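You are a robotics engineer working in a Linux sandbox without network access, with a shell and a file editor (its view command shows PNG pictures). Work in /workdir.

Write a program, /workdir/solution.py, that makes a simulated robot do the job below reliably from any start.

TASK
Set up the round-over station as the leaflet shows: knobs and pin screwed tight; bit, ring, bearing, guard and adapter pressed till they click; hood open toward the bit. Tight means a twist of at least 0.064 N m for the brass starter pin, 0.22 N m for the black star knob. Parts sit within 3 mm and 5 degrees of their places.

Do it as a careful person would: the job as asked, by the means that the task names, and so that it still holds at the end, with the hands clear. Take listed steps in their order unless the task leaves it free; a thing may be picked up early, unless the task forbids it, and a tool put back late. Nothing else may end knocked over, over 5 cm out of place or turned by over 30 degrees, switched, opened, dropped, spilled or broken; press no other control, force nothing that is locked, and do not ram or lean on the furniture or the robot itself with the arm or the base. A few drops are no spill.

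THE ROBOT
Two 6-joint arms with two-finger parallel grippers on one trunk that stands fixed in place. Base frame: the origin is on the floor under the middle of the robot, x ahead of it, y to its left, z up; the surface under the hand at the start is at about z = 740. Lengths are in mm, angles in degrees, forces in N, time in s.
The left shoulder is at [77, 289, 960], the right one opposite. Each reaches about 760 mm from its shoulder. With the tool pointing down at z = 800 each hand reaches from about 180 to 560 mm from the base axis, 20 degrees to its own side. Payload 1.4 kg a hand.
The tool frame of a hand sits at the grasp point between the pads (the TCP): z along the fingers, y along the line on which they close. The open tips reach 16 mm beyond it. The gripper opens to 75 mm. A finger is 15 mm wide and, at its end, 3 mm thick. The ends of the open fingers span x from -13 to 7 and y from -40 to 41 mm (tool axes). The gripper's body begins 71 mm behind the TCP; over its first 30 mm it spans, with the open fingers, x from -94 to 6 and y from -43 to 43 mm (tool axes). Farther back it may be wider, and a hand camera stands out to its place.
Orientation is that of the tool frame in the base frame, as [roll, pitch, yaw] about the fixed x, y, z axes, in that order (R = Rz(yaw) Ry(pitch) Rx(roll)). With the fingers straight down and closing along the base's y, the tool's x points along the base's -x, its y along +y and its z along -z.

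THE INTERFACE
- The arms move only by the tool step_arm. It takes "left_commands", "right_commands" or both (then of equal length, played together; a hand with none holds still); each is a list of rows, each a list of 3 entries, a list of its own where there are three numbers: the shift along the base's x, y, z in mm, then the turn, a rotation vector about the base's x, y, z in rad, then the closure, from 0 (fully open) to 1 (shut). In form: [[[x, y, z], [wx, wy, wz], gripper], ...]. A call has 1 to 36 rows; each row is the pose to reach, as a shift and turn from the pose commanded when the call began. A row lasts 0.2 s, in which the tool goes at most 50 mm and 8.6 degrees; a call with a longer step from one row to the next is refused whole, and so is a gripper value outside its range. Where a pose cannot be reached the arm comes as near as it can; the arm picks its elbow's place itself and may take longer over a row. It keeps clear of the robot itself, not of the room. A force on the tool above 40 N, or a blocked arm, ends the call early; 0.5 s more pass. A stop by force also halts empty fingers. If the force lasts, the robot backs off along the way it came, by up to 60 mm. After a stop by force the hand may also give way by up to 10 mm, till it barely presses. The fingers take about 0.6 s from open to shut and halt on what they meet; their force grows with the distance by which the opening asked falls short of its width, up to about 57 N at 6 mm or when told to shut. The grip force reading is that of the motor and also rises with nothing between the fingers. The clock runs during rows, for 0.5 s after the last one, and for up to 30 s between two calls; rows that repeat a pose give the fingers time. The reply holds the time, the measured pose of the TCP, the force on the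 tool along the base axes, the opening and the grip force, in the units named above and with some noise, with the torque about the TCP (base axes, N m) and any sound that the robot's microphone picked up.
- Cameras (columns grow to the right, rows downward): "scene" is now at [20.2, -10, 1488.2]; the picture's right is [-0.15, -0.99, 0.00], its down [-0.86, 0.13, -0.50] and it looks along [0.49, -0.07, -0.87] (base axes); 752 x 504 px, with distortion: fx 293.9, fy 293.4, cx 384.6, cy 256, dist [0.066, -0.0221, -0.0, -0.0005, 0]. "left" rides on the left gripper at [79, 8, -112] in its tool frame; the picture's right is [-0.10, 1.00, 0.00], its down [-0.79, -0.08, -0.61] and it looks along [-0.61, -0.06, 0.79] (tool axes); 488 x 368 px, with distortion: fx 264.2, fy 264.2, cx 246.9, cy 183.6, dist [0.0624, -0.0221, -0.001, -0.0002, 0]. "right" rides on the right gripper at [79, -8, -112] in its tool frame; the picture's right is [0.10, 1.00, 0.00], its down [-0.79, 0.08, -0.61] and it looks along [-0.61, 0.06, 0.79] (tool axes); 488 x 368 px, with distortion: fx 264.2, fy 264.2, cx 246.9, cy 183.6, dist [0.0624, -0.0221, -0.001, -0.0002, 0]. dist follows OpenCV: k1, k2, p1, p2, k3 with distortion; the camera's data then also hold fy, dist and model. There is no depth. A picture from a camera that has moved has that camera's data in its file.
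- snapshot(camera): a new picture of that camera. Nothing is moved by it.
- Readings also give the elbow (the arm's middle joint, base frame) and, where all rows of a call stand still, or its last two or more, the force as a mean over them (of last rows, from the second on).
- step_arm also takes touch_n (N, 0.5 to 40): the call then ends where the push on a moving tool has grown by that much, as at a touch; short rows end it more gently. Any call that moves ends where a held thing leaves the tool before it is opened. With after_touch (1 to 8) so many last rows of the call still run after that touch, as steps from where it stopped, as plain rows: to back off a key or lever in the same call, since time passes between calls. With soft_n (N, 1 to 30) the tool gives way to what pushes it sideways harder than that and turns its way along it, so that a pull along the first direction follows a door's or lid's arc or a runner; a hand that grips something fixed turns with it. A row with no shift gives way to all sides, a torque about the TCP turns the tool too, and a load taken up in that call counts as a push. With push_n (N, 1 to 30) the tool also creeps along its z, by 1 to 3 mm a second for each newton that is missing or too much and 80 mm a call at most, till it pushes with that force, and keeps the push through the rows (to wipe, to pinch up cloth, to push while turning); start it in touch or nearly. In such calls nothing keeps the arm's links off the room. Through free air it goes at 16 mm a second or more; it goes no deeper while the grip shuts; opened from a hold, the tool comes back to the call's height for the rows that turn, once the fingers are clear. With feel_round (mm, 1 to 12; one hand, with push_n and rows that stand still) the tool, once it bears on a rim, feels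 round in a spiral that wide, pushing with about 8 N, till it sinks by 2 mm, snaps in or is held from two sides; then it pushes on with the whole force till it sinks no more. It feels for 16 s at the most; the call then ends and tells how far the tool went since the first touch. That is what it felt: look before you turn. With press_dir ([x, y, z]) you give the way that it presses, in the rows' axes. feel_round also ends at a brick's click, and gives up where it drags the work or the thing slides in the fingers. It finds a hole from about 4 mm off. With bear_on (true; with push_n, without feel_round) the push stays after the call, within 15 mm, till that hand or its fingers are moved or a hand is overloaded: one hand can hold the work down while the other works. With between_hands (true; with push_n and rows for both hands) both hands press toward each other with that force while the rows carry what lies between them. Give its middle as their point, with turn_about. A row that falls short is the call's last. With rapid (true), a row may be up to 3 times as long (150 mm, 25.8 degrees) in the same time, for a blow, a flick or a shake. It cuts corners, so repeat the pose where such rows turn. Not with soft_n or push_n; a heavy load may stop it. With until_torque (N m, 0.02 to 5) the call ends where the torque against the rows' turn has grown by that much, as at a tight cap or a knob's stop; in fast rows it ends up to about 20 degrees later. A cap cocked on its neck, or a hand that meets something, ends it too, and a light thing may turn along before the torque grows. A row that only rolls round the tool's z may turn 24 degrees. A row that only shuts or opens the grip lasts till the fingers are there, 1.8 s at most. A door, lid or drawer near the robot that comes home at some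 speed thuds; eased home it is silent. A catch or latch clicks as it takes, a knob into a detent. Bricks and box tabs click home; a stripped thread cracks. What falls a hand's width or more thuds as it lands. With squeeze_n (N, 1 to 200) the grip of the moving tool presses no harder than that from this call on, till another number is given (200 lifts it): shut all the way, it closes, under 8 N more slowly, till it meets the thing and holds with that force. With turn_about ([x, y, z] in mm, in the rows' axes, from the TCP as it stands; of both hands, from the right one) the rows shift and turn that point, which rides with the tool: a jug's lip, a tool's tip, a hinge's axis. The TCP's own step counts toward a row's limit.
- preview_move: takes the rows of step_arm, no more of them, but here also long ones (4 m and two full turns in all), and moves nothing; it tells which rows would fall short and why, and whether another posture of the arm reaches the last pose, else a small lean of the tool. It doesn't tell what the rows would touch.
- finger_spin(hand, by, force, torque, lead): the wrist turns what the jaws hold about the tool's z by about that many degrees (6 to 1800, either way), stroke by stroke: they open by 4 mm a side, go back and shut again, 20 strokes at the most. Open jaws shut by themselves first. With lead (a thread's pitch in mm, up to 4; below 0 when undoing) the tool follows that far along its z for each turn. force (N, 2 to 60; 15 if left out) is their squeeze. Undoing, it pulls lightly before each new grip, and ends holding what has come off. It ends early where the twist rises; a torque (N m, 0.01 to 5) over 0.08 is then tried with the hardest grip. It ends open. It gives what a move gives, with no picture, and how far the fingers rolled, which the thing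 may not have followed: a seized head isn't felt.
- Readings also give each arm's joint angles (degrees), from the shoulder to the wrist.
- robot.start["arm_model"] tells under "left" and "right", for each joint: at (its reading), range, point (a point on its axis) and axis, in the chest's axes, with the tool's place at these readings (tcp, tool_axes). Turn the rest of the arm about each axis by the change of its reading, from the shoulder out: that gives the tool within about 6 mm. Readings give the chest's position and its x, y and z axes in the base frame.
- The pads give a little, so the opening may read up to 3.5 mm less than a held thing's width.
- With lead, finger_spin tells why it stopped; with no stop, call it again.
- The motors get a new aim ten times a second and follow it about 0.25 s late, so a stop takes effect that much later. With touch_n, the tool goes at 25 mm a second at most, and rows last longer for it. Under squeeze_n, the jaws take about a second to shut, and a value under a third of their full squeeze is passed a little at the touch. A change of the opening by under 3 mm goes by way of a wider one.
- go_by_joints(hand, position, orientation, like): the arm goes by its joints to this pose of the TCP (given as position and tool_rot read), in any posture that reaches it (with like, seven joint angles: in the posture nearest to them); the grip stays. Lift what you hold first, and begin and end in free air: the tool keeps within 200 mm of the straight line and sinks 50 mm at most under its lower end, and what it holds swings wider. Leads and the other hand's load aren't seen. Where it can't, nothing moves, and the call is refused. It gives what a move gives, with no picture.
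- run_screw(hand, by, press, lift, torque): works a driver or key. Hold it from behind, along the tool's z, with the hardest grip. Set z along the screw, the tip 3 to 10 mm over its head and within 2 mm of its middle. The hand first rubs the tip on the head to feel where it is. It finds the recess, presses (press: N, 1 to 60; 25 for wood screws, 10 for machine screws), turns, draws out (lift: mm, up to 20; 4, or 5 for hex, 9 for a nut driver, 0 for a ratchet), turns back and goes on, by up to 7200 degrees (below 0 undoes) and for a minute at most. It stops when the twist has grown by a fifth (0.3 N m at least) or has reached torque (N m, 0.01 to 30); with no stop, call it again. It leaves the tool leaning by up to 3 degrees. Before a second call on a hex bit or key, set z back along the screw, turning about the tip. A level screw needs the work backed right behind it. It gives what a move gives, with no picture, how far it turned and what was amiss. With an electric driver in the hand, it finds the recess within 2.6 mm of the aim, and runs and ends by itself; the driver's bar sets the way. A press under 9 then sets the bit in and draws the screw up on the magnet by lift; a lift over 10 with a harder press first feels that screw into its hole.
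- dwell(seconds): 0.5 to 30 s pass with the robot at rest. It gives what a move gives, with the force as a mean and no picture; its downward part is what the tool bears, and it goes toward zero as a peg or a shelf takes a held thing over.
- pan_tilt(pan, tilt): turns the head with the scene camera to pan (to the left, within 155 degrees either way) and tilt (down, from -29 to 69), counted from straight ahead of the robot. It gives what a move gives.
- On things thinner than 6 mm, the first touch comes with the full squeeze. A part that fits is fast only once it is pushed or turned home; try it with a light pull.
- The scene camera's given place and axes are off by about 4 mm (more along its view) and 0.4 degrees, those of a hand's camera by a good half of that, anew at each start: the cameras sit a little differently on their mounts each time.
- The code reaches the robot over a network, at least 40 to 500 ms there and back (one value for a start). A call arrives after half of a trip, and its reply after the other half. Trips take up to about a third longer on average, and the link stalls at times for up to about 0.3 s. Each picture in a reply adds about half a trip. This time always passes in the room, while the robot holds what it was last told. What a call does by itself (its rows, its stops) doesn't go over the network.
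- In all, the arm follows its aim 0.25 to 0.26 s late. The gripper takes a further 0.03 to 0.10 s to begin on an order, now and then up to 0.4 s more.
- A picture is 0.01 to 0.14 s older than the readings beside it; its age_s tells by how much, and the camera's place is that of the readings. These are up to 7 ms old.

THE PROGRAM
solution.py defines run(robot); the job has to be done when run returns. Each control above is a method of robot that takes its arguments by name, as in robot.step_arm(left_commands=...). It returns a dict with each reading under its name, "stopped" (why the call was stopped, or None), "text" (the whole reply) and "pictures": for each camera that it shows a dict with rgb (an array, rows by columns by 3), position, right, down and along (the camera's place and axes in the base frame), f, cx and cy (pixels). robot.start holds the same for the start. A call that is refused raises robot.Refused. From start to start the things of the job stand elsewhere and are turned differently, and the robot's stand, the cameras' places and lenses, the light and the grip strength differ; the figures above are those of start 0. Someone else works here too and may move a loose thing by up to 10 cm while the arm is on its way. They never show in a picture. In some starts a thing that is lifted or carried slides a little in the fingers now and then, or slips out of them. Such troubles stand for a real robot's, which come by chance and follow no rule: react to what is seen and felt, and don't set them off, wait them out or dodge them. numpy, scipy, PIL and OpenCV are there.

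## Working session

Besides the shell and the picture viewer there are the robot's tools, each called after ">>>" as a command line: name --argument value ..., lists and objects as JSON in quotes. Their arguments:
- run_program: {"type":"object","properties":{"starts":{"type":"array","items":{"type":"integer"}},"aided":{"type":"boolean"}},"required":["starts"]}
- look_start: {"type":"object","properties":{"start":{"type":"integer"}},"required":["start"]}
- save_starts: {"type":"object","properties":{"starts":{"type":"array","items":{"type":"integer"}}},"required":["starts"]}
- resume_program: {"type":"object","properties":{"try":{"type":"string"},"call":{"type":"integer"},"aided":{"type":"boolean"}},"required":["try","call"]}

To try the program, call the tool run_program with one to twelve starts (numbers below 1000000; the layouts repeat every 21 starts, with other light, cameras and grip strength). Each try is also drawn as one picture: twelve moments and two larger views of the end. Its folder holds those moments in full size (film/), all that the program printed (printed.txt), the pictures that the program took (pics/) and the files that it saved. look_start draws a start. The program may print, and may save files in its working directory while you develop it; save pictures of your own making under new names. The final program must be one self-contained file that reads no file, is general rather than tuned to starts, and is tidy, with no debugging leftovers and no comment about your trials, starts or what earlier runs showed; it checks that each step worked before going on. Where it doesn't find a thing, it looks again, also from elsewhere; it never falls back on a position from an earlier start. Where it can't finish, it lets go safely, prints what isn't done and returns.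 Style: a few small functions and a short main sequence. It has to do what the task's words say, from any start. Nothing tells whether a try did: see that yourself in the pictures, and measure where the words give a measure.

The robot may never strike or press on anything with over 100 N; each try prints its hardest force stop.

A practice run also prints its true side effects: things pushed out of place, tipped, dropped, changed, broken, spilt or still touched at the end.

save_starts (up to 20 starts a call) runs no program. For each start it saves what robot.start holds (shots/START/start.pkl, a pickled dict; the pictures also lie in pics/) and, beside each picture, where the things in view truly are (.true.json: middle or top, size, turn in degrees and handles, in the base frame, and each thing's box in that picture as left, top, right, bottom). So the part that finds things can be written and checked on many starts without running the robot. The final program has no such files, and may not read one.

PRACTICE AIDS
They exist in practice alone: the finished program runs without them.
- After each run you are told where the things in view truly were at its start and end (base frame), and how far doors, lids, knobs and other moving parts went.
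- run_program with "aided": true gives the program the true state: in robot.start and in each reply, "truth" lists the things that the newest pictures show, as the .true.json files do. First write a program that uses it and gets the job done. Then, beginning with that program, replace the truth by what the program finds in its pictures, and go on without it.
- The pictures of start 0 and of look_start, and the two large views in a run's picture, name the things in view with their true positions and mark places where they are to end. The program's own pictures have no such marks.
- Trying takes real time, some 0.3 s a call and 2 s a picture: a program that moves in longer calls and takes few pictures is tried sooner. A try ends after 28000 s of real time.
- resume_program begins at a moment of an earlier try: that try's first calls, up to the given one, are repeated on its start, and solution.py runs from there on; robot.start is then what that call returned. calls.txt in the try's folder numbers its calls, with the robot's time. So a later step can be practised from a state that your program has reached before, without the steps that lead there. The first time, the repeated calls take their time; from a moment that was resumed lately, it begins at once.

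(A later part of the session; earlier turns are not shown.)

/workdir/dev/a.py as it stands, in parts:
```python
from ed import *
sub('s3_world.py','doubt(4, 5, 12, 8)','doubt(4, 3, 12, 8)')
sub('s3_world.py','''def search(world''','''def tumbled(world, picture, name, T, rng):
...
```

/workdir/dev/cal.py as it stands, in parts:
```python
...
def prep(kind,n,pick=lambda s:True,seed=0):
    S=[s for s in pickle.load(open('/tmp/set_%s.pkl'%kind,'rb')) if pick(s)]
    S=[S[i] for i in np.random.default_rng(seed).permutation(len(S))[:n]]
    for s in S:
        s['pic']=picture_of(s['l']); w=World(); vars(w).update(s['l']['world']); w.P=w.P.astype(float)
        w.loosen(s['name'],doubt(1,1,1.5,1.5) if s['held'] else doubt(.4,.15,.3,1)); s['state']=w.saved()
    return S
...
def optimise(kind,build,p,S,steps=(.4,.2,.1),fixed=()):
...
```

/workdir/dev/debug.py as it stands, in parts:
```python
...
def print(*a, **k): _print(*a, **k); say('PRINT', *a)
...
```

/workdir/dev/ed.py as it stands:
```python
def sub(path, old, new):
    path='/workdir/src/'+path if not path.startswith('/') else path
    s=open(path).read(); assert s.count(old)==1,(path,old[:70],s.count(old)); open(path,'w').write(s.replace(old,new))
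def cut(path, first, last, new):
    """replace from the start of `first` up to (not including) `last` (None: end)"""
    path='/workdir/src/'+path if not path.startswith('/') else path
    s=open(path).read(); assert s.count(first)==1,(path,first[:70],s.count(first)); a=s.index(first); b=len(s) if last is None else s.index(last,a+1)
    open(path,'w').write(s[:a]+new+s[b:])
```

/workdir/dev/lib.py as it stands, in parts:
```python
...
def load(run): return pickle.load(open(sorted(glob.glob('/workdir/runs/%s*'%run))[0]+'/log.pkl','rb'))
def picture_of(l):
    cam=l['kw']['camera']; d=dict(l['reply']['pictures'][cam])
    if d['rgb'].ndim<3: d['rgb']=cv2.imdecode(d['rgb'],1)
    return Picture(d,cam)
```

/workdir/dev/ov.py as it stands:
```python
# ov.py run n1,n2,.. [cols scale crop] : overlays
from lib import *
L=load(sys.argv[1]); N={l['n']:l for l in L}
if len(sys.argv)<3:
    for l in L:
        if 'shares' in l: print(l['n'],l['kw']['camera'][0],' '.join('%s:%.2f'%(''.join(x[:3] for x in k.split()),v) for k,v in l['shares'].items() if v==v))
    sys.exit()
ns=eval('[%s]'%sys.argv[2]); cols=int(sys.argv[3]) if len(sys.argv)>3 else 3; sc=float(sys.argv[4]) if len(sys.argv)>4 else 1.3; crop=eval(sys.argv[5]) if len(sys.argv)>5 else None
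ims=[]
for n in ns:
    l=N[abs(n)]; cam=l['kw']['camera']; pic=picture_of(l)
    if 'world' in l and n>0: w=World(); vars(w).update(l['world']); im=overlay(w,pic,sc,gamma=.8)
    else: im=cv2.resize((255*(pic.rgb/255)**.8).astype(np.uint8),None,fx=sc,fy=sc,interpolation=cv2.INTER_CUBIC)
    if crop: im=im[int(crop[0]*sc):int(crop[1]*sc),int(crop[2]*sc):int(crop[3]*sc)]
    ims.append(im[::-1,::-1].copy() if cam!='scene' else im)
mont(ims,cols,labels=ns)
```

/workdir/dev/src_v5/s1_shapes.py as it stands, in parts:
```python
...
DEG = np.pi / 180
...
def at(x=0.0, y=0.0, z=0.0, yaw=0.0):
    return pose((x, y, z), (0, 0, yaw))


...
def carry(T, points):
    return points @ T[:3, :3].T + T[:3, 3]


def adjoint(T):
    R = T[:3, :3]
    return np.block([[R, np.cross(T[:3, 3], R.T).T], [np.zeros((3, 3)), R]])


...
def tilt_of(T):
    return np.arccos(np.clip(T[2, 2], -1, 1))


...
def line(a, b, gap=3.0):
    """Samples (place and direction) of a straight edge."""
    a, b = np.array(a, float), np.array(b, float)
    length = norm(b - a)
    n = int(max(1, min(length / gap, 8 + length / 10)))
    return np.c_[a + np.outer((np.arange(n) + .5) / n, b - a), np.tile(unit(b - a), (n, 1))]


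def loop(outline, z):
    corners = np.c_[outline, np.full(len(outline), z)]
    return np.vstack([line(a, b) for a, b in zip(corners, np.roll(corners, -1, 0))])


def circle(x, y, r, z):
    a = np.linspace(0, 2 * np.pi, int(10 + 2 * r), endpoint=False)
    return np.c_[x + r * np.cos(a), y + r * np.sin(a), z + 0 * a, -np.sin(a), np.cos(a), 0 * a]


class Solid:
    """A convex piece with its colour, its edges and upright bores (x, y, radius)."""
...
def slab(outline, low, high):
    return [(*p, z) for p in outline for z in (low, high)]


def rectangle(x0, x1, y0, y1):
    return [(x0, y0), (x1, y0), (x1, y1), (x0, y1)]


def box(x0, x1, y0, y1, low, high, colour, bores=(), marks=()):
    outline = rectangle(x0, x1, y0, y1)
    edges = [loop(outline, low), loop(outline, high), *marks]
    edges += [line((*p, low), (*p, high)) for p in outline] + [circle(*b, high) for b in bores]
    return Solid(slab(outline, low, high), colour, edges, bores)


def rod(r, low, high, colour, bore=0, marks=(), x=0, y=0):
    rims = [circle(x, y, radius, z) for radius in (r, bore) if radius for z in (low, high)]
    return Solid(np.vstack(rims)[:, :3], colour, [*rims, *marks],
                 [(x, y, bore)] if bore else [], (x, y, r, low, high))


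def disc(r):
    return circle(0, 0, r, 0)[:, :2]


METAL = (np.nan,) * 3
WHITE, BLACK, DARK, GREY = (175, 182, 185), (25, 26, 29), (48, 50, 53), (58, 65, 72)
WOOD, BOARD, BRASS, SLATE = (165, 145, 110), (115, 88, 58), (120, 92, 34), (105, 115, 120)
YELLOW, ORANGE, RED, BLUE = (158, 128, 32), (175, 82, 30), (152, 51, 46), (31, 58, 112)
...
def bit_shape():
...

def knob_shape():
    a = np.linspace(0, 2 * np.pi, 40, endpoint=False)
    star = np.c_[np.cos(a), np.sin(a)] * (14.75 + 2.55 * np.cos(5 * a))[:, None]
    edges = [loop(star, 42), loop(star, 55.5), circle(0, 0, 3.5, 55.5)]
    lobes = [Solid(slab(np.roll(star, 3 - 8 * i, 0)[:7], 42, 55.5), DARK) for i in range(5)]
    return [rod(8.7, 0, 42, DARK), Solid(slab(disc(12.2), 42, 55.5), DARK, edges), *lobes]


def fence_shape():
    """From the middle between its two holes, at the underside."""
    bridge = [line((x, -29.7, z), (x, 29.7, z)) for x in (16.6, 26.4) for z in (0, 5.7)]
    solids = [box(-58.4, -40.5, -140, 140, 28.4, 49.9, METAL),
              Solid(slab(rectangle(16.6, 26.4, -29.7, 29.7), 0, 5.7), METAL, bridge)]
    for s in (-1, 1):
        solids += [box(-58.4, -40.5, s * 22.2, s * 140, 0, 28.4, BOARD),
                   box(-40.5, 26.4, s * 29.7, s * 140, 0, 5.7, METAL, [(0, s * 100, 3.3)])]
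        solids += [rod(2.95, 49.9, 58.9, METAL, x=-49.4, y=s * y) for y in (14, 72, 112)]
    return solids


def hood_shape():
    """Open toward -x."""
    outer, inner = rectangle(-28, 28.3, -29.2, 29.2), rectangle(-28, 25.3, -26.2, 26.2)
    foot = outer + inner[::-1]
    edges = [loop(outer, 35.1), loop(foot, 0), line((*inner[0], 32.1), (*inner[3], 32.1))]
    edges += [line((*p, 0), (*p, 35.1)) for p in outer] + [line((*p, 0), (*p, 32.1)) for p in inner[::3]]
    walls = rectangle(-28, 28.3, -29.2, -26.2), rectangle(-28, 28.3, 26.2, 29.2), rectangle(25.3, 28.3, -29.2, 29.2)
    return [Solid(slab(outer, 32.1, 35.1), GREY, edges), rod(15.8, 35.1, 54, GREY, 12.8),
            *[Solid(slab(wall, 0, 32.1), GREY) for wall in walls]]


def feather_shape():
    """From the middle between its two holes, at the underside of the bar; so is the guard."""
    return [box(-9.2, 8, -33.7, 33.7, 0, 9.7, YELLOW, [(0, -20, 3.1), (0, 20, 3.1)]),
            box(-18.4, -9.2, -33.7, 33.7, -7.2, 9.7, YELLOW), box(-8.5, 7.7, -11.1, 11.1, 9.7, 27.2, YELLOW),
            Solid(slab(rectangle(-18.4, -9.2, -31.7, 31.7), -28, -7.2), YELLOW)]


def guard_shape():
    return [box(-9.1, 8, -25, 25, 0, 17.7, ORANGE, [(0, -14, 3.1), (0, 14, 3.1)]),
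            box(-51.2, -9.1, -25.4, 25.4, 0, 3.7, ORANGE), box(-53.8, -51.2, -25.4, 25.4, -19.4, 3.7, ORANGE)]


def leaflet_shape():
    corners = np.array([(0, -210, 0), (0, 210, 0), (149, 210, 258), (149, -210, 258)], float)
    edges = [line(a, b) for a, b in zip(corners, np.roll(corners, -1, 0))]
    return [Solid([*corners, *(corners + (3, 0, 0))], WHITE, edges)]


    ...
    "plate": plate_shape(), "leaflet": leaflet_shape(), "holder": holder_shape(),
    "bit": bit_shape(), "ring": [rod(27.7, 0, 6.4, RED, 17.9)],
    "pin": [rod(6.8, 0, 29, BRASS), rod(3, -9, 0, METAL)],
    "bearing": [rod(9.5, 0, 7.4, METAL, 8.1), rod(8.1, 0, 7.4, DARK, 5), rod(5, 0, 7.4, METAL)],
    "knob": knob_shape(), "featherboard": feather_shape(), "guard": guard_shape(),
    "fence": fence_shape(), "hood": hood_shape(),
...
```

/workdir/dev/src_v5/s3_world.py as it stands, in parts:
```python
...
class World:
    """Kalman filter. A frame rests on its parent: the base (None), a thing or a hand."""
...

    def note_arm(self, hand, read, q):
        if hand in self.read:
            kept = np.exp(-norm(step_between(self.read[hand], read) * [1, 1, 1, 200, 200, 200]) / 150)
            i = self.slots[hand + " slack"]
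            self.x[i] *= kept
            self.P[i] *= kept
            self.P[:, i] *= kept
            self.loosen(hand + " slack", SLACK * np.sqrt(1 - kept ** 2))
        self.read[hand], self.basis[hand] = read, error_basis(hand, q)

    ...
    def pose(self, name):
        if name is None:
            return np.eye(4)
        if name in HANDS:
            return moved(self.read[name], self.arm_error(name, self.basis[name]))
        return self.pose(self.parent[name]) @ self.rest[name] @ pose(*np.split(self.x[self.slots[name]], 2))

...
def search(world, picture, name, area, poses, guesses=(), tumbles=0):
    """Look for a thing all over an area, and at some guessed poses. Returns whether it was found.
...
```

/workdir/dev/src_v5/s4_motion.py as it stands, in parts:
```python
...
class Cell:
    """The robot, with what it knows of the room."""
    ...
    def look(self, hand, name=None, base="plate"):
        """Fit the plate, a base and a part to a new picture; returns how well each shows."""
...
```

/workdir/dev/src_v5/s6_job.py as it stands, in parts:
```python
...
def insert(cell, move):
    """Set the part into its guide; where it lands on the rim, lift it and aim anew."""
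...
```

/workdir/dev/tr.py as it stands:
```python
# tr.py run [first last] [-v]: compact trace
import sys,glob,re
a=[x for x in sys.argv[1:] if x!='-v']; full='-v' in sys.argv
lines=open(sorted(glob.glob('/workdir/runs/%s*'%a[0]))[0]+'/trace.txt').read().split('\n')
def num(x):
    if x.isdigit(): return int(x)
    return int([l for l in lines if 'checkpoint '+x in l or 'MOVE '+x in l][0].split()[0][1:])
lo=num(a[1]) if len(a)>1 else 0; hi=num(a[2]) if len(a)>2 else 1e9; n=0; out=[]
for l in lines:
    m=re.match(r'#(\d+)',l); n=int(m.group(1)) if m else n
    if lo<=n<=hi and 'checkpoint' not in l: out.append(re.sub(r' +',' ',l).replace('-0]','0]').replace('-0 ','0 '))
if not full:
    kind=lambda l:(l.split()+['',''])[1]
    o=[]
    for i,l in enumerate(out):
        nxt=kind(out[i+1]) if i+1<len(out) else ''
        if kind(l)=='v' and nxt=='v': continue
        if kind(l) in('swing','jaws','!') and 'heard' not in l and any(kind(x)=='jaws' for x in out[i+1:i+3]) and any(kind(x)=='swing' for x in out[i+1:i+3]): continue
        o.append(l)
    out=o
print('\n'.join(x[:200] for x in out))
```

```bash
cd /workdir/dev; cat > c_hood.py <<'E'
from cal import *
S=prep('hood',44,lambda s:s['tilt'] is not None and s['tilt']<20)
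def hood(x0,x1,y,t,z0,z1,z2,r,b,zs,xs):
    outer, inner = rectangle(x0,x1,-y,y), rectangle(x0,x1-t,-y+t,y-t)
    foot = outer + inner[::-1]
    edges = [loop(outer, z2), loop(foot, z0), line((*inner[0], z1), (*inner[3], z1))]
    edges += [line((*p, z0), (*p, z2)) for p in outer] + [line((*p, z0), (*p, z1)) for p in inner[::3]]
    walls = rectangle(x0,x1,-y,-y+t), rectangle(x0,x1,y-t,y), rectangle(x1-t,x1,-y,y)
    return [Solid(slab(outer, z1, z2), GREY, edges), rod(r, z2, zs, GREY, b,x=xs) if 0 else Solid(np.vstack([circle(xs,0,r,z2),circle(xs,0,r,zs)])[:,:3],GREY,[circle(xs,0,r,z2),circle(xs,0,r,zs),circle(xs,0,b,zs)],[(xs,0,b)],(xs,0,r,z2,zs)),
            *[Solid(slab(wall, z0, z1), GREY) for wall in walls]]
optimise('hood',hood,dict(x0=-28,x1=28.3,y=29.2,t=3,z0=0,z1=32.1,z2=35.1,r=15.8,b=12.8,zs=54,xs=0),S,(.6,.3,.15),('y',))
E
(timeout 550 python3 c_hood.py > /tmp/c_hood.txt 2>&1 &) ; python3 ov.py 023_start119 "-531,531,-546,546,-552,552" 2 1.6
```

```text
(no output)
```

View /tmp/m.png

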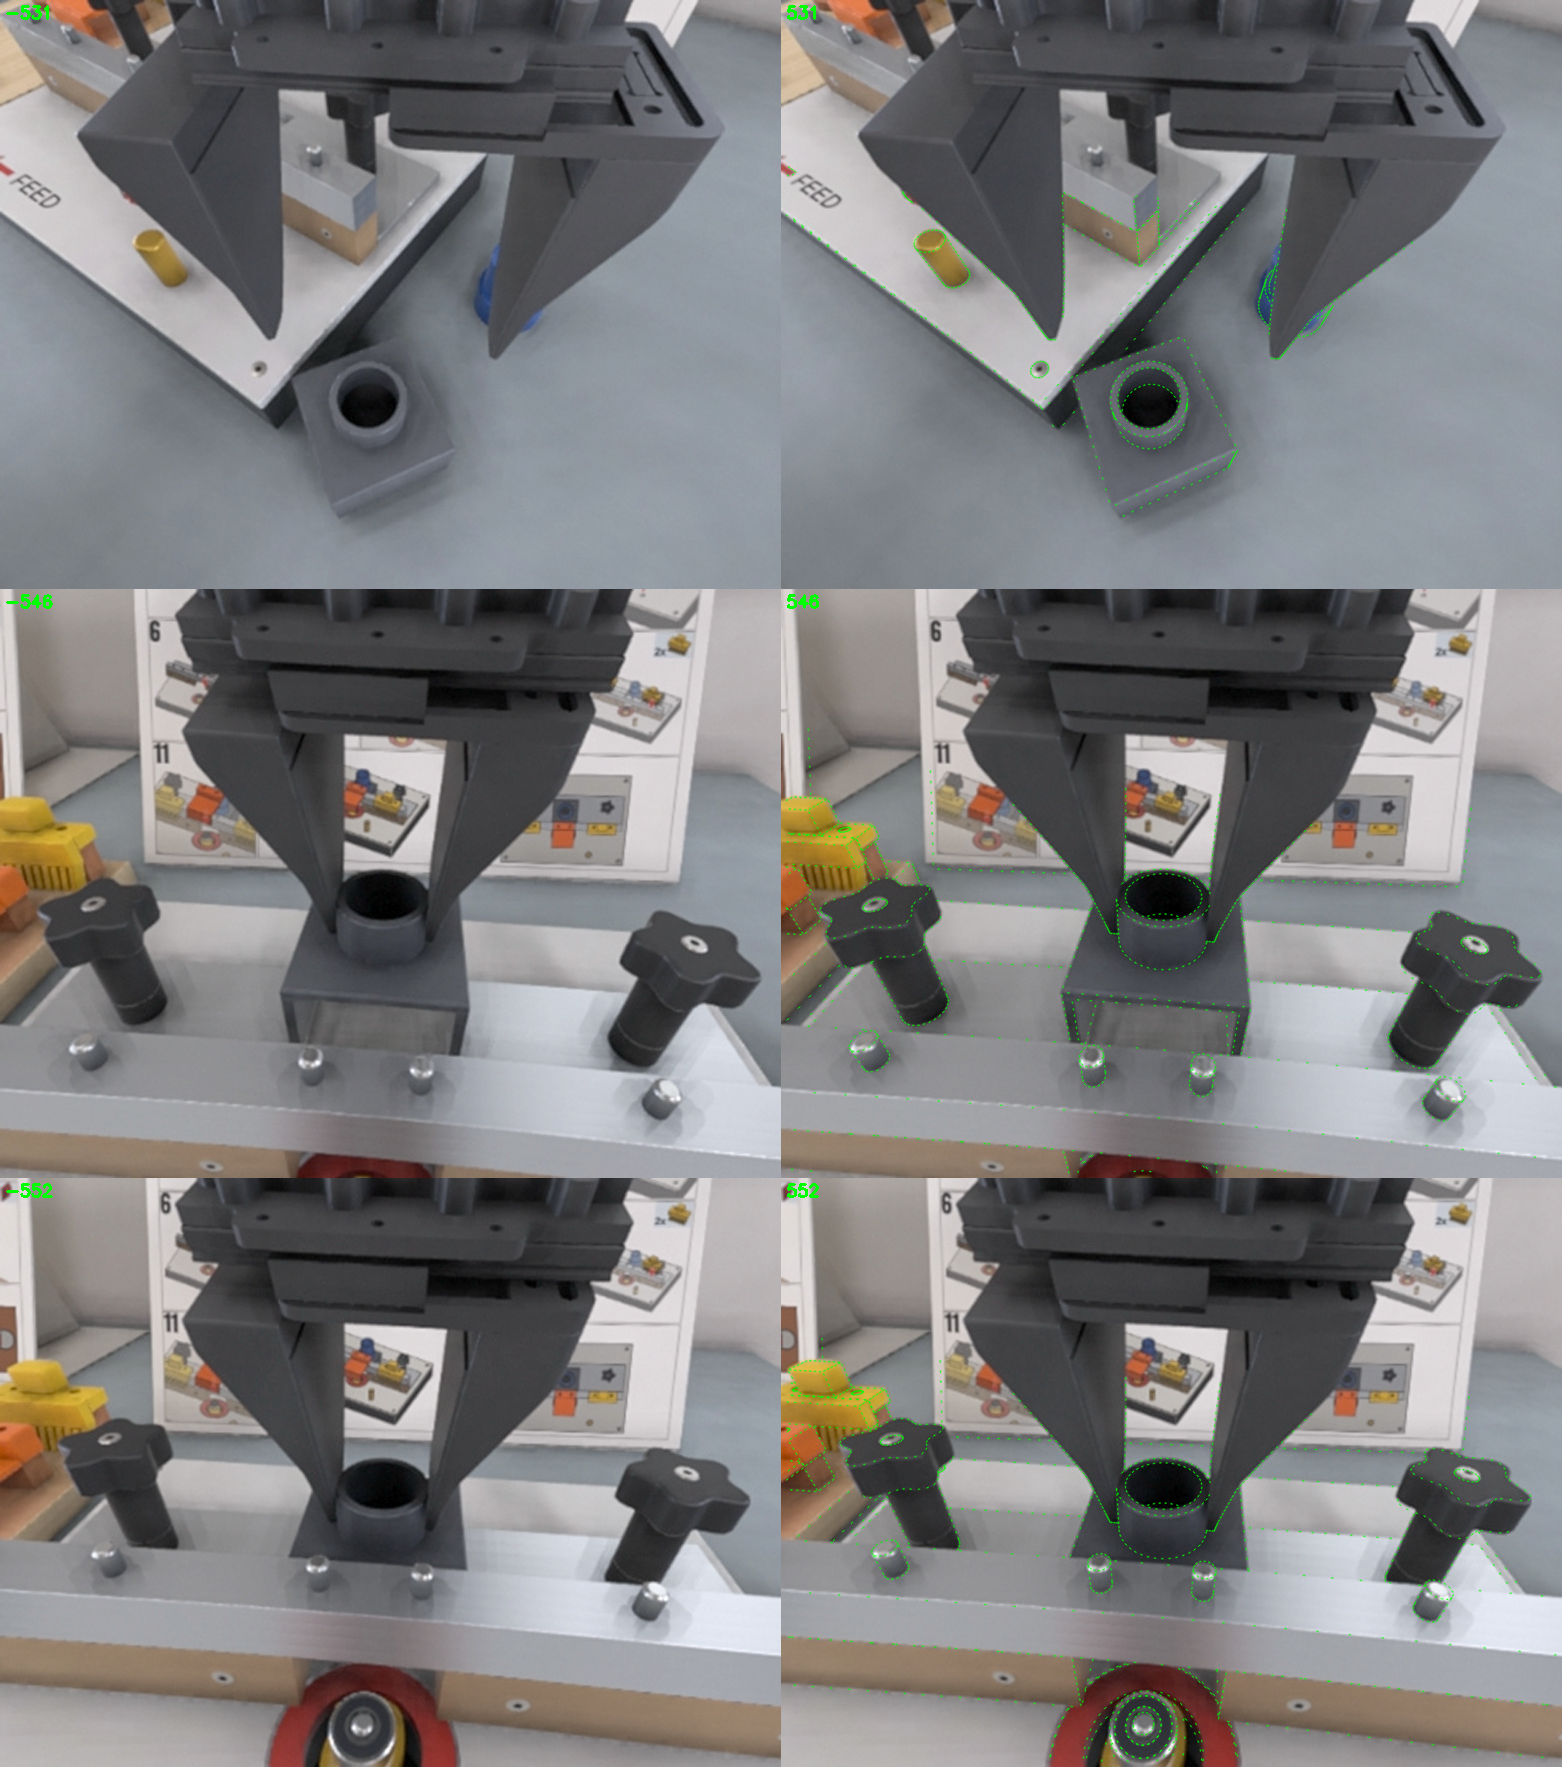

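```bash
sleep 200; cat /tmp/c_hood.txt; cd /workdir/dev; cat zo.py; python3 zo.py hood 60 023_start119:-546,546,-541,541,-533,533
```

```text
old [0.635, 0.756]
start 0.659
0.6 [0.685, 0.78] {'x0': -28, 'x1': 28.3, 'y': 29.2, 't': 3.6, 'z0': 1.8, 'z1': 32.1, 'z2': 35.1, 'r': 15.2, 'b': 12.8, 'zs': 54, 'xs': 0}
0.3 [0.691, 0.78] {'x0': -27.7, 'x1': 28.0, 'y': 29.2, 't': 3.6, 'z0': 1.8, 'z1': 32.4, 'z2': 35.1, 'r': 15.2, 'b': 12.8, 'zs': 54.3, 'xs': 0}
0.15 [0.699, 0.802] {'x0': -27.7, 'x1': 28.0, 'y': 29.2, 't': 3.6, 'z0': 1.8, 'z1': 32.4, 'z2': 35.25, 'r': 15.35, 'b': 12.65, 'zs': 54.3, 'xs': 0}
# zo.py name radius run:n run:-n ... zoomed crops about a thing
from lib import *
name=sys.argv[1].replace('_',' '); r=int(sys.argv[2]); ims=[]; C={}
for a in sys.argv[3:]:
    run,ns=a.split(':')
    if run not in C: C[run]={l['n']:l for l in load(run)}
    for n in eval('[%s]'%ns):
        l=C[run][abs(n)]; pic=picture_of(l); w=World(); vars(w).update(l['world']); sc=200/r
        p=pic.pixels(carry(inv(w.pose(pic.frame))@w.pose(name),centre_of(name)))
        im=overlay(w,pic,sc,gamma=.75) if n>0 else cv2.resize((255*(pic.rgb/255)**.75).astype(np.uint8),None,fx=sc,fy=sc,interpolation=cv2.INTER_CUBIC)
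        ims.append((cv2.getRectSubPix(im,(400,400),tuple(map(float,(p+.5)*sc)))[::-1,::-1].copy(),'%s %d'%(run[-3:],n)))
mont([i for i,_ in ims],4,labels=[l for _,l in ims])
```

View /tmp/m.png

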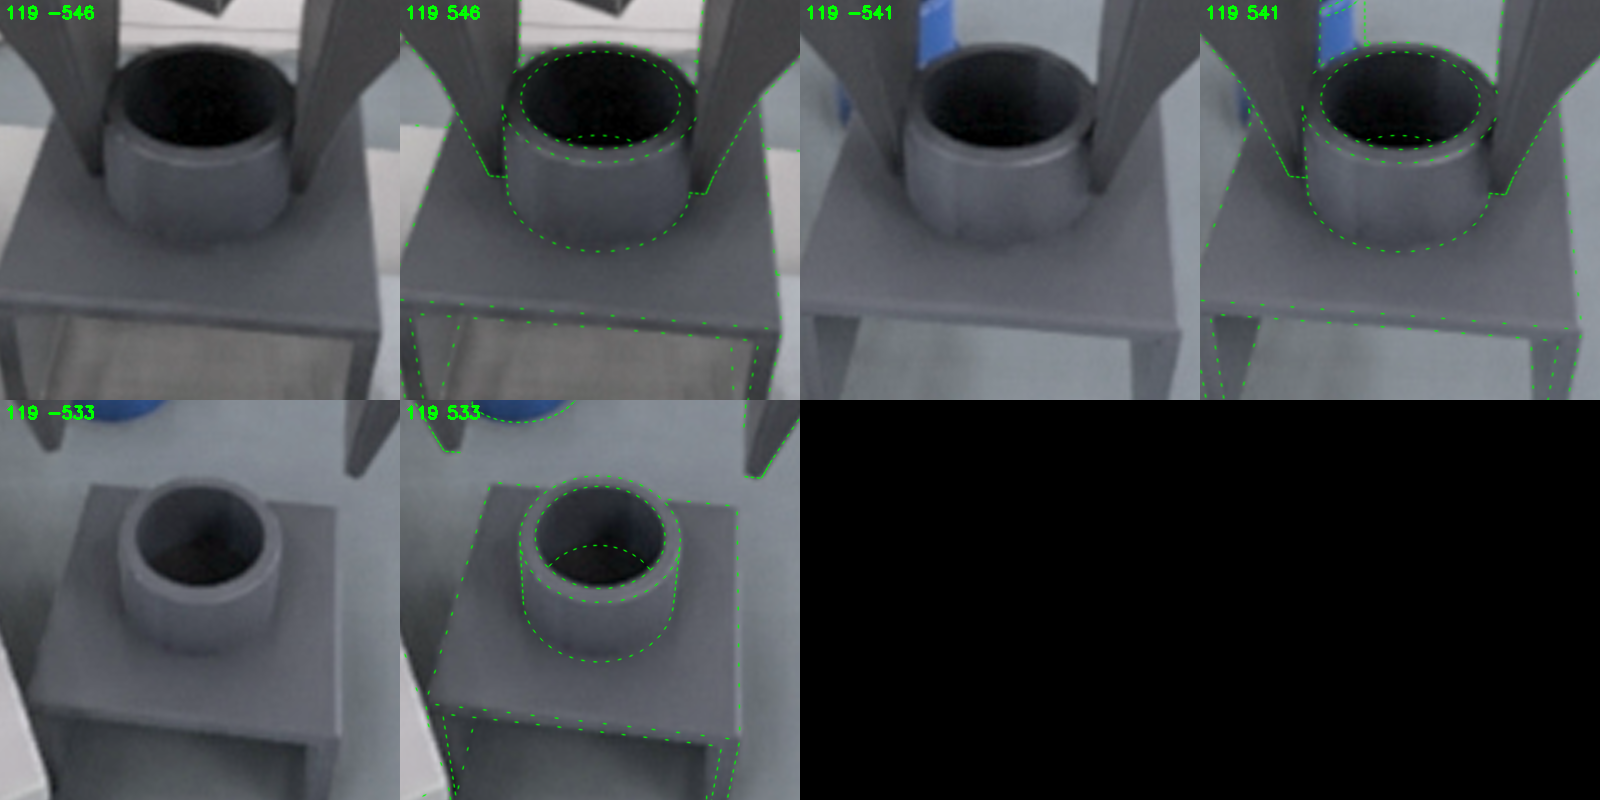

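```bash
cd /workdir/dev; cat > c_hood.py <<'E'
from cal import *
S=prep('hood',50,lambda s:s['tilt'] is not None and s['tilt']<20)
def hood(x0,x1,y,t,z0,z1,z2,r,b,zs,rf,zf,zb):
    outer, inner = rectangle(x0,x1,-y,y), rectangle(x0,x1-t,-y+t,y-t)
    foot = outer + inner[::-1]
    edges = [loop(outer, z2), loop(foot, z0), line((*inner[0], z1), (*inner[3], z1))]
    edges += [line((*p, z0), (*p, z2)) for p in outer] + [line((*p, z0), (*p, z1)) for p in inner[::3]]
    walls = rectangle(x0,x1,-y,-y+t), rectangle(x0,x1,y-t,y), rectangle(x1-t,x1,-y,y)
    return [Solid(slab(outer, z1, z2), GREY, edges), Solid(np.vstack([circle(0,0,rf,zf),circle(0,0,r,zs)])[:,:3],GREY,[circle(0,0,rf,zf),circle(0,0,r,zs),circle(0,0,b,zb)],[(0,0,b)],(0,0,r,zf,zs)),
            *[Solid(slab(wall, z0, z1), GREY) for wall in walls]]
optimise('hood',hood,dict(x0=-27.8,x1=28.,y=29.2,t=3.3,z0=0.5,z1=32.4,z2=35.2,r=15.6,b=12.7,zs=54,rf=15.6,zf=37,zb=54),S,(.5,.25),())
E
cat > c_ad.py <<'E'
from cal import *
S=prep('adapter',40,lambda s:s['tilt'] is not None and s['tilt']<20)
optimise('adapter',lambda r,z0,z1,rt,z2,z3,b:[rod(r,z0,z1,BLUE),rod(rt,z2,z3,BLUE,b)],dict(r=19.6,z0=0,z1=20.3,rt=17.2,z2=20.3,z3=44.9,b=13.3),S,(.6,.3))
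S=prep('guard',40,lambda s:s['tilt'] is not None and s['tilt']<20)
optimise('guard',lambda x0,x1,y,h,xa,xb,t,zl,rb,y2:[box(x0, x1, -y, y, 0, h, ORANGE, [(0, -14, rb), (0, 14, rb)]),box(xa, x0, -y2, y2, 0, t, ORANGE), box(xb, xa, -y2, y2, zl, t, ORANGE)],dict(x0=-9.1,x1=8,y=25,h=17.7,xa=-51.2,xb=-53.8,t=3.7,zl=-19.4,rb=3.1,y2=25.4),S,(.4,.2))
E
(timeout 560 python3 c_hood.py > /tmp/c_hood.txt 2>&1 &) ; timeout 560 python3 c_ad.py; cat /tmp/c_hood.txt
```

```text
old [0.73, 0.853]
start 0.730
0.6 [0.737, 0.855] {'r': 19.6, 'z0': 0, 'z1': 20.3, 'rt': 17.2, 'z2': 19.7, 'z3': 44.9, 'b': 13.3}
0.3 [0.741, 0.853] {'r': 19.6, 'z0': -0.3, 'z1': 20.3, 'rt': 17.2, 'z2': 20.0, 'z3': 44.9, 'b': 13.3}
old [0.7, 0.837]
start 0.700
0.4 [0.752, 0.879] {'x0': -9.9, 'x1': 8, 'y': 25.4, 'h': 17.7, 'xa': -50.8, 'xb': -53.8, 't': 3.7, 'zl': -19.4, 'rb': 3.1, 'y2': 25.4}
0.2 [0.76, 0.884] {'x0': -9.9, 'x1': 8, 'y': 25.2, 'h': 17.7, 'xa': -51.0, 'xb': -54.0, 't': 3.7, 'zl': -19.4, 'rb': 3.1, 'y2': 25.4}
old [0.631, 0.751]
start 0.676
0.5 [0.732, 0.831] {'x0': -27.8, 'x1': 28.0, 'y': 29.2, 't': 3.3, 'z0': 1.5, 'z1': 32.4, 'z2': 35.2, 'r': 16.1, 'b': 12.7, 'zs': 53.5, 'rf': 16.1, 'zf': 37, 'zb': 54}
0.25 [0.754, 0.836] {'x0': -28.05, 'x1': 28.0, 'y': 29.45, 't': 3.55, 'z0': 1.5, 'z1': 32.4, 'z2': 34.95, 'r': 16.1, 'b': 12.7, 'zs': 53.5, 'rf': 16.1, 'zf': 37, 'zb': 54}
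```

```bash
cd /workdir/dev; cat > ins.py <<'E'
# per insertion: last v line before a look, with est and true z
import re,glob,sys,collections
D=collections.defaultdict(list)
for run in sorted(glob.glob('/workdir/runs/%s*'%sys.argv[1])):
    L=open(run+'/trace.txt').read().split('\n'); name=None; mode=''; k=0
    for i,l in enumerate(L):
        m=re.search(r'MOVE (.*?) (left|right) \(.*> (\w+) (True|False)',l)
        if m: name=m.group(1) if m.group(4)=='True' else None; mode=''; out=[]
        w=l.split()
        if len(w)==2: 
            if mode=='insert' and name: D[name.split()[-1]].append(run[-3:]+':'+' '.join(out)+('' if w[1]!='withdraw' else ' X')); out=[]
            if w[1]=='withdraw': name=None
            mode=w[1]
        if mode=='insert' and name and ' look ' in l and ' v ' in L[i-1]:
            v=re.findall(r'-?[\d.]+',L[i-1].split(' v ')[1]); 
            if float(v[2])<SEATS_ENTRY if 0 else float(v[2])<{'bit':25,'fence':18,'adapter':21}.get(name,12):
                e=re.search(name+r' [\d.nan]+ \(\S+ \S+ (\S+)',l); t=re.findall(r'<(\d+) (-?\d+) (\d+) y\S+ t(\d+)',l)
                t=[x for x in t if len(t)==1 or (int(x[1])>-50)==name.startswith('left') and int(x[1])<125][:1]
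                out.append('%s/%s/%sN'%(e.group(1)[1:],t[0][2][1:] if t else '?',v[-1]))
for k in sys.argv[2].split(','): print(k,' | '.join(D[k]))
E
python3 ins.py 023 pin,knob,ring,bearing
```

```text
pin 108:84.4/97/10N | 109:86.9/97/7N | 111:84.3/98/13N 84.6/97/11N 86.3/98/8N 86.4/98/11N X | 113:86.6/99/7N | 114:85.4/97/6N | 115: X | 116:86.4/97/6N | 119:82.4/97/10N 83.7/99/7N | 119:87.4/98/8N 86.5/97/6N | 120:87.4/99/14N 85.8/97/6N | 122:86.9/99/10N | 123:84.7/99/9N 85.2/99/12N 85.5/99/8N 84.5/99/9N 84.6/99/12N 84.8/99/11N 84.8/99/10N 84.3/99/8N 84.8/99/11N 85.1/99/11N 85.0/99/9N 85.0/99/13N | 123:87.6/97/9N 87.8/98/6N 86.6/97/15N | 124:85.6/97/9N
knob 109:91.3/20/11N | 109:91.7/20/8N | 111:92.2/20/6N | 111:92.2/20/7N | 113:92.2/20/5N | 113:90.9/20/11N | 114:92.1/20/6N | 114:91.7/20/13N | 116:91.8/20/9N | 116:91.8/20/6N | 119:91.3/20/8N | 119:91.8/20/8N | 120:92.3/20/8N | 120:91.3/20/11N | 122:92.4/20/8N | 122:90.5/20/11N 90.7/20/10N 90.7/20/8N 90.7/20/9N 90.2/20/8N 90.0/20/11N 90.9/20/14N 89.9/20/10N 90.4/20/10N 94.1/24/11N 93.9/24/9N 94.9/24/13N X | 122:90.7/20/8N | 123:92.0/20/9N | 123:91.6/20/8N | 124:92.1/20/7N | 124:91.3/20/12N
ring 108:79.1/?/6N 79.2/?/8N 78.8/?/7N 77.8/?/7N | 109:76.6/?/8N | 111:76.3/80/9N | 113:77.7/?/6N | 114:77.4/?/8N | 115:77.3/?/7N | 116:77.5/?/5N | 119:75.3/?/12N | 120:77.9/81/6N | 122:76.6/81/11N 76.8/81/7N | 123:77.2/?/6N | 124:76.2/?/10N
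bearing 108:89.7/93/0N | 109:89.1/92/-0N | 111:90.1/93/1N | 113:87.4/92/-0N | 114:89.7/94/-1N | 115:89.2/94/0N | 116:89.7/92/1N | 119:89.4/92/1N | 120:94.6/00/9N 89.4/94/1N | 122:90.6/95/0N | 123:89.3/94/-0N | 124:89.2/93/0N
```

```bash
cd /workdir/dev; for s in 111 113 120 122 123; do echo == $s; python3 tr.py 023_start$s pin fence | grep -E "look|  ?v |PRINT|screw|MOVE" | sed -e 's/plate [0-9.]* //' | awk '/screw/{print; exit} {print}' | tail -n +7 | cut -c1-110 | head -24; done
```

```text
== 111
#135 look plate nan pin 0.65 (447.6 210.6 789.2 y-5.6 t4.2) <442 203 801 y-6 t0>
#138 look pin 0.53 (440.5 -145.6 821.7 y-36.5 t1.1) <432 -151 836 y-36 t4>
#139 v [0.9 -1.5 18.7|-0.3 -0.1 -0.5] [0 0 0]
#140 look pin 0.45 (443.0 -144.2 798.6 y-36.5 t0.4) <434 -150 813 y-36 t5>
#147 v [6.2 2.7 3.7|0.8 -1.5 0.1] [-7 -3 13]
#148 look pin 0.71 (447.9 -139.5 784.3 y-35.9 t1.4) <439 -146 798 y-35 t8>
#150 look pin 0.53 (442.7 -142.0 797.9 y-36.1 t0.5) <435 -148 811 y-35 t6>
#159 v [6.6 2.8 3.9|0.6 -1.9 -0.1] [-6 -2 11]
#160 look pin 0.57 (447.9 -139.5 784.6 y-36.1 t1.9) <439 -146 797 y-33 t6>
#162 v [0.3 -0.6 19.5|0.0 0.4 -0.1] [1 0 0]
#163 look pin 0.64 (441.4 -143.8 800.5 y-36.3 t2.7) <434 -149 812 y-33 t6>
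#169 v [4.3 3.6 5.9|0.6 -1.1 0.1] [-2 -1 8]
#170 look pin 0.56 (445.9 -139.9 786.3 y-36.2 t1.3) <439 -146 798 y-32 t7>
#173 v [-0.2 2.0 18.1|0.5 -0.2 0.2] [-1 -1 0]
#174 look pin 0.58 (440.7 -141.5 797.8 y-36.0 t0.7) <434 -147 809 y-32 t6>
#182 v [5.9 1.0 6.5|0.3 -1.3 -0.1] [-5 -2 11]
#183 look pin 0.64 (445.4 -141.7 786.4 y-36.3 t4.0) <439 -146 798 y-33 t8>
#185 look pin 0.63 (439.1 -143.0 795.4 y-36.1 t3.1) <433 -148 807 y-33 t7>
#189 v [-1.6 -1.1 6.6|-0.0 0.2 0.0] [-2 -1 5]
#190 v [4.6 1.5 7.4|0.5 -1.3 -0.0] [-2 0 5]
#190 PRINT Trouble: the right hand is blocked.
#192 v [-0.1 -0.3 -2.6|-0.1 0.2 -0.0] [-7 -3 15]
#194 MOVE pin right (438.9 -144.5 814.7 y23.8 t26.2) > plate True (435.1 -145.5 810.1 y23.8 t25.0)
#196 look pin 0.88 (443.0 -141.7 784.5 y-36.2 t1.1) <440 -145 797 y-32 t0>
== 113
#108 PRINT Trouble: the pin does not come free.
#110 look holder 0.77 pin 0.71 (297.5 196.6 800.0 y2.0 t1.4) <303 199 811 y2 t1>
#111 v [-0.3 1.0 45.1|0.2 -0.1 0.0] [0 -1 0]
#132 v [0.5 0.2 -6.0|0.1 0.0 0.2] [-1 -1 7]
#139 look holder 0.85
#141 look holder 0.94
#141 MOVE pin right (304.7 -10.8 775.3 y61.1 t24.7) > plate True (380.8 -100.5 810.1 y36.3 t25.0)
#146 look pin 0.89 (308.3 -2.0 745.2 y2.1 t1.2) <310 -3 759 y2 t0>
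#148 v [0.6 0.7 23.8|0.2 0.1 0.1] [0 0 1]
#149 look pin 0.93 (308.2 -1.9 745.4 y2.1 t0.9) <310 -3 759 y2 t0>
#151 v [-0.5 0.6 -0.5|0.4 0.2 0.1] [0 0 1]
#154 look pin 0.66 (307.5 -1.9 781.8 y2.2 t1.6) <309 -2 794 y2 t1>
#156 look pin 0.67 (387.4 -93.7 822.3 y-22.4 t0.2) <387 -95 835 y-22 t1>
#157 v [-3.2 -0.5 19.9|-0.3 0.4 0.5] [0 0 0]
#158 look pin 0.73 (385.0 -96.4 800.6 y-22.8 t0.5) <385 -98 813 y-23 t1>
#162 v [0.2 -1.1 6.3|-0.0 -0.1 -0.2] [-1 -1 7]
#163 look pin 0.89 (388.3 -96.7 786.6 y-23.5 t0.0) <388 -98 799 y-23 t1>
#163 screw
== 120
#141 look plate nan pin 0.79 (407.0 122.3 796.1 y3.7 t1.4) <410 130 806 y5 t0>
#143 look pin 0.76 (378.0 -207.9 824.8 y-25.9 t0.6) <386 -200 837 y-25 t1>
#146 v [0.7 -0.2 17.4|0.0 0.0 -0.0] [0 0 0]
#147 look pin 0.78 (381.0 -204.5 797.1 y-25.3 t0.2) <389 -197 808 y-24 t1>
#152 v [2.0 1.5 7.1|0.3 -0.4 0.1] [-2 -1 14]
#153 look pin 0.84 (382.9 -201.5 787.4 y-25.1 t0.7) <391 -194 799 y-24 t5>
#155 look pin 0.74 (381.2 -202.3 797.4 y-25.1 t0.4) <390 -194 808 y-24 t5>
#162 v [1.3 0.2 5.8|0.1 0.1 0.0] [-1 0 6]
#163 look pin 0.84 (381.6 -202.5 785.8 y-25.1 t0.2) <390 -195 797 y-23 t0>
#163 screw
== 122
#137 look pin 0.62 (406.7 157.9 793.2 y13.7 t0.6) <416 158 802 y14 t0>
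#139 look pin 0.63 (424.9 -149.9 823.1 y-13.9 t0.5) <437 -150 835 y-13 t1>
#140 v [0.4 -1.0 18.5|-0.2 -0.1 -0.5] [0 0 0]
#141 look pin 0.72 (426.5 -147.5 797.6 y-13.4 t0.3) <439 -149 810 y-13 t1>
#146 v [-1.1 0.3 5.9|-0.2 0.3 0.0] [-3 -2 10]
#147 look pin 0.87 (424.4 -145.7 786.9 y-12.9 t0.3) <438 -147 799 y-12 t1>
#147 screw
== 123
#187 look pin 0.73 (407.5 230.1 793.9 y-0.8 t0.6) <406 223 804 y-1 t0>
#189 look pin 0.67 (393.0 -88.8 825.7 y-35.5 t0.7) <388 -94 837 y-36 t1>
#190 v [0.1 -0.4 18.9|-0.3 0.1 0.0] [0 0 0]
#191 look pin 0.73 (394.8 -89.7 799.0 y-35.4 t0.5) <390 -95 810 y-36 t1>
#195 v [2.0 -1.5 7.2|-0.3 -0.3 0.0] [0 -1 9]
#196 look pin 0.85 (398.9 -93.2 784.7 y-35.3 t3.0) <392 -97 799 y-36 t3>
#198 v [0.3 3.0 18.0|1.2 0.4 0.3] [2 -2 0]
#199 look pin 0.85 (393.0 -86.5 795.9 y-35.3 t1.7) <386 -90 810 y-36 t5>
#208 v [4.0 -3.9 2.8|-1.2 -0.8 0.1] [-1 1 12]
#209 look pin 0.86 (399.1 -93.9 785.2 y-35.3 t1.7) <392 -97 799 y-35 t10>
#211 v [-2.1 2.3 17.7|0.7 0.6 0.1] [1 -1 0]
#212 look pin 0.85 (392.4 -86.1 795.8 y-35.3 t1.1) <386 -90 810 y-35 t7>
#218 v [2.3 -3.8 3.8|-0.9 -0.7 0.0] [0 0 8]
#219 look pin 0.86 (400.4 -95.7 785.5 y-34.8 t13.0) <392 -97 799 y-37 t15>
#221 look pin 0.81 (396.4 -90.9 794.4 y-34.9 t10.9) <388 -93 808 y-37 t14>
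#228 v [-2.2 3.3 3.3|0.5 0.3 0.4] [1 -2 9]
#229 look pin 0.91 (392.3 -86.1 784.5 y-35.1 t0.7) <385 -90 799 y-36 t2>
#231 look pin 0.86 (394.4 -87.7 797.1 y-34.8 t9.8) <387 -90 810 y-37 t13>
#244 v [-2.1 2.0 3.6|-0.0 0.1 -0.2] [1 -2 12]
#245 look pin 0.89 (392.3 -87.2 784.6 y-35.6 t0.1) <386 -91 799 y-37 t3>
#247 look pin 0.79 (393.8 -87.5 798.7 y-35.3 t9.9) <386 -90 812 y-37 t13>
#257 v [-2.8 3.7 4.3|0.7 0.4 -0.0] [1 -1 11]
#258 look pin 0.89 (391.3 -85.2 784.8 y-35.5 t0.8) <385 -90 799 y-37 t2>
#262 v [1.4 -0.0 17.4|0.2 -0.4 0.1] [0 1 0]
```

```bash
cd /workdir/dev; cat > /tmp/p1.py <<'E'
import sys; sys.path.insert(0,'/workdir/dev')
from ed import *
cut('s1_shapes.py','def rod(','def disc(','''def rod(r, low, high, colour, bore=0, x=0, y=0, top=None, marks=()):
    rims = [circle(x, y, r, low), circle(x, y, top or r, high), *marks]
    bores = [(x, y, bore)] if bore else []
    return Solid(np.vstack(rims)[:, :3], colour, rims + [circle(*b, high) for b in bores], bores, (x, y, r, low, high))


''')
cut('s1_shapes.py','def knob_shape','def fence_shape','''def ring_shape():
    """Its underside has a bevel."""
    rims = [circle(0, 0, r, z) for r, z in ((27.9, 6.15), (27.9, 1.5), (26.7, 0), (17.9, 0), (17.9, 6.6))]
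    return [Solid(np.vstack(rims)[:, :3], RED, rims, [(0, 0, 17.9)], (0, 0, 27.9, 1.5, 6.15))]


def knob_shape():
    a = np.linspace(0, 2 * np.pi, 40, endpoint=False)
    star = np.c_[np.cos(a), np.sin(a)] * (14.55 + 2.55 * np.cos(5 * a))[:, None]
    edges = [loop(star, 41.4), loop(star, 55.5), circle(0, 0, 3.5, 55.5)]
    lobes = [Solid(slab(np.roll(star, 3 - 8 * i, 0)[:7], 41.4, 55.5), DARK) for i in range(5)]
    return [rod(8.7, 0, 41.4, DARK), Solid(slab(disc(12), 41.4, 55.5), DARK, edges), *lobes]


''')
cut('s1_shapes.py','def hood_shape','def feather_shape','''def hood_shape():
    """Open toward -x."""
    outer, inner = rectangle(-28, 28, -29.4, 29.4), rectangle(-28, 24.5, -25.9, 25.9)
    edges = [loop(outer, 35), loop(outer + inner[::-1], 1.5), line((*inner[0], 32.4), (*inner[3], 32.4))]
    edges += [line((*p, 1.5), (*p, 35)) for p in outer] + [line((*p, 1.5), (*p, 32.4)) for p in inner[::3]]
    walls = rectangle(-28, 28, -29.4, -25.9), rectangle(-28, 28, 25.9, 29.4), rectangle(24.5, 28, -29.4, 29.4)
    return [Solid(slab(outer, 32.4, 35), GREY, edges), rod(16.1, 37, 53.7, GREY, 12.7),
            *[Solid(slab(wall, 0, 32.4), GREY) for wall in walls]]


''')
cut('s1_shapes.py','def guard_shape','def leaflet_shape','''def guard_shape():
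    return [box(-9.9, 8, -25.2, 25.2, 0, 17.7, ORANGE, [(0, -14, 3.1), (0, 14, 3.1)]),
            box(-51, -9.9, -25.4, 25.4, 0, 3.7, ORANGE), box(-54, -51, -25.4, 25.4, -19.4, 3.7, ORANGE)]


''')
cut('s1_shapes.py','    "bit": bit_shape(),','    "knob": knob_shape()','''    "bit": bit_shape(), "ring": ring_shape(),
    "pin": [rod(6.8, -.2, 29.6, BRASS, top=6.2), rod(2.6, -7.4, -.2, BRASS)],
    "bearing": [rod(9.7, .2, 7.4, METAL, 8.5), rod(8.5, .2, 7.4, DARK, 4.8), rod(4.8, .2, 7.4, METAL)],
''')
sub('s1_shapes.py','def rod(r, low, high, colour, bore=0, x=0, y=0, top=None, marks=()):\n    rims = [circle(x, y, r, low), circle(x, y, top or r, high), *marks]','def rod(r, low, high, colour, bore=0, x=0, y=0, top=None):\n    rims = [circle(x, y, r, low), circle(x, y, top or r, high)]')
sub('s3_world.py','''    def note_arm(self''','''    def may_tip(self, name, sigma):
        """Add the doubt that a held part has turned between the pads."""
        i, pads = self.slots[name], self.pose(self.parent[name]) @ at(z=9)
        twist = adjoint(inv(self.pose(name)) @ pads)[:, 4] * sigma
        self.P[np.ix_(i, i)] += np.outer(twist, twist)

    def note_arm(self''')
E
python3 /tmp/p1.py; cat > /tmp/t.py <<'E'
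exec(open('/workdir/dev/lib.py').read())
import types
def relook(l,name,tip):
    w=World(); vars(w).update({k:v.copy() for k,v in l['before'].items()}); w.P=w.P.astype(float)
    if tip: w.may_tip(name,tip*DEG)
    c=Cell.__new__(Cell); c.world=w; pic=picture_of(l); c.snapshot=lambda h:pic
    s=c.look(l['kw']['camera'],name); T=inv(w.pose('plate'))@w.pose(name)
    return s[name],T
for run,ns in (('111',(135,138,140,148,150,160,163,170,174,183)),('120',(147,153,155,163)),('123',(191,196,199,209,212,219,221,229,231,245,247))):
    N={l['n']:l for l in load('023_start'+run)}; hole={'111':(490,-80),'120':(440,-130),'123':(440,-30)}[run]
    for n in ns:
        l=N[n]; t=[t for t in l['reply']['truth'] if 'pin' in t['name']][0]; o=[]
        for tip in (0,4,8):
            s,T=relook(l,'pin',tip); o.append('%.2f (%.1f %.1f %.1f t%.1f)'%(s,*(carry(T,np.array([0,0,11.]))-(-50,-65,11)),tilt_of(T)/DEG))
        print(run,n,'true (%d %d %d t%d)'%(t['centre'][0]-hole[0]+50,t['centre'][1]-hole[1]+65,t['centre'][2]-791,t['tilt']),*o)
E
python3 /tmp/t.py
```

```text
111 135 true (2 348 10 t0) 0.74 (2.7 348.9 13.0 t0.6) 0.75 (2.7 348.9 13.1 t0.8) 0.84 (2.9 349.0 12.9 t0.3)
111 138 true (-8 -6 45 t4) 0.82 (2.7 -1.8 40.5 t4.6) 0.82 (2.7 -1.8 40.5 t4.6) 0.82 (2.7 -1.8 40.5 t4.6)
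111 140 true (-6 -5 22 t5) 0.68 (1.2 -1.8 18.7 t0.4) 0.67 (1.2 -1.8 18.9 t1.2) 0.67 (1.2 -1.8 18.9 t1.2)
111 148 true (-1 -1 7 t8) 0.62 (6.0 2.8 4.4 t2.0) 0.70 (6.0 2.8 4.3 t1.6) 0.74 (6.2 2.9 4.0 t6.0)
111 150 true (-5 -3 20 t6) 0.77 (5.6 1.8 16.6 t4.8) 0.78 (-0.9 -0.5 19.5 t1.2) 0.77 (-0.9 -0.5 19.5 t1.1)
111 160 true (-1 -1 6 t6) 0.61 (3.4 1.2 4.3 t16.4) 0.73 (6.0 2.8 4.3 t0.0) 0.75 (6.0 2.8 4.2 t0.4)
111 163 true (-6 -4 21 t6) 0.86 (-2.7 -2.3 20.3 t2.0) 0.73 (-2.3 -2.2 20.2 t1.8) 0.82 (-2.5 -2.3 20.2 t1.9)
111 170 true (-1 -1 7 t7) 0.70 (2.0 1.6 6.0 t2.1) 0.69 (2.3 1.7 5.9 t1.7) 0.71 (1.9 1.5 6.1 t1.9)
111 174 true (-6 -2 18 t6) 0.80 (-2.6 0.2 17.5 t1.7) 0.80 (-2.5 0.2 17.4 t1.5) 0.78 (-2.3 0.3 17.3 t1.4)
111 183 true (-1 -1 7 t8) 0.85 (1.2 -0.2 6.4 t4.6) 0.66 (-1.9 -1.6 7.7 t36.5) 0.78 (1.5 0.1 6.1 t2.7)
120 147 true (-1 -2 17 t1) 0.98 (0.4 -1.3 17.1 t0.0) 0.98 (0.4 -1.3 17.1 t0.3) 0.98 (0.4 -1.3 17.1 t0.3)
120 153 true (1 1 8 t5) 0.74 (2.3 1.5 7.3 t0.8) 0.91 (2.5 1.6 7.6 t3.1) 0.91 (2.6 1.7 7.6 t3.4)
120 155 true (0 1 17 t5) 0.77 (0.9 0.8 17.4 t0.5) 0.96 (1.2 0.9 17.7 t3.0) 0.96 (1.2 0.9 17.7 t3.0)
120 163 true (0 0 6 t0) 0.77 (1.5 0.6 5.8 t0.2) 0.81 (1.3 0.5 5.7 t1.5) 0.88 (1.3 0.5 5.7 t1.8)
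123 191 true (0 0 19 t1) 0.96 (0.2 -0.6 19.1 t0.5) 0.98 (0.2 -0.6 19.1 t0.5) 0.96 (0.2 -0.6 19.1 t0.5)
123 196 true (2 -2 8 t3) 0.80 (2.1 -1.9 7.8 t0.6) 1.00 (2.4 -2.2 7.8 t2.2) 0.91 (3.9 -4.1 5.6 t0.6)
123 199 true (-4 5 19 t5) 0.75 (-1.5 2.3 16.1 t1.2) 0.80 (-1.6 2.4 16.3 t0.7) 0.81 (-1.6 2.4 16.4 t0.6)
123 209 true (2 -2 8 t10) 0.75 (4.1 -4.6 5.4 t1.6) 0.84 (4.3 -4.8 5.8 t3.4) 0.92 (3.7 -4.1 6.3 t7.9)
123 212 true (-4 5 19 t7) 0.93 (-3.0 3.2 17.8 t5.2) 0.81 (-2.3 2.4 17.2 t1.2) 0.79 (-2.3 2.3 17.3 t1.4)
123 219 true (2 -2 8 t15) 0.95 (3.7 -4.5 6.1 t14.1) 0.95 (3.7 -4.5 6.1 t14.1) 0.95 (3.7 -4.5 6.1 t14.1)
123 221 true (-2 2 17 t14) 0.90 (0.1 -0.2 14.7 t11.6) 0.90 (0.0 -0.2 14.8 t11.8) 0.88 (0.0 -0.2 14.8 t11.8)
123 229 true (-5 5 8 t2) 0.92 (-2.4 2.8 4.8 t0.5) 0.92 (-2.3 2.7 4.9 t0.3) 0.92 (-2.3 2.7 4.9 t0.3)
123 231 true (-3 5 19 t13) 0.85 (-1.4 2.5 17.3 t10.0) 0.85 (-1.4 2.5 17.4 t10.5) 0.85 (-1.3 2.4 17.4 t10.4)
123 245 true (-4 4 8 t3) 0.92 (-2.1 1.6 4.9 t0.1) 0.92 (-2.0 1.5 4.9 t0.4) 0.92 (-2.0 1.5 4.9 t0.4)
123 247 true (-4 5 21 t13) 0.88 (-1.8 2.7 18.8 t10.1) 0.85 (-1.8 2.6 19.0 t10.6) 0.88 (-1.8 2.6 19.0 t10.7)
```

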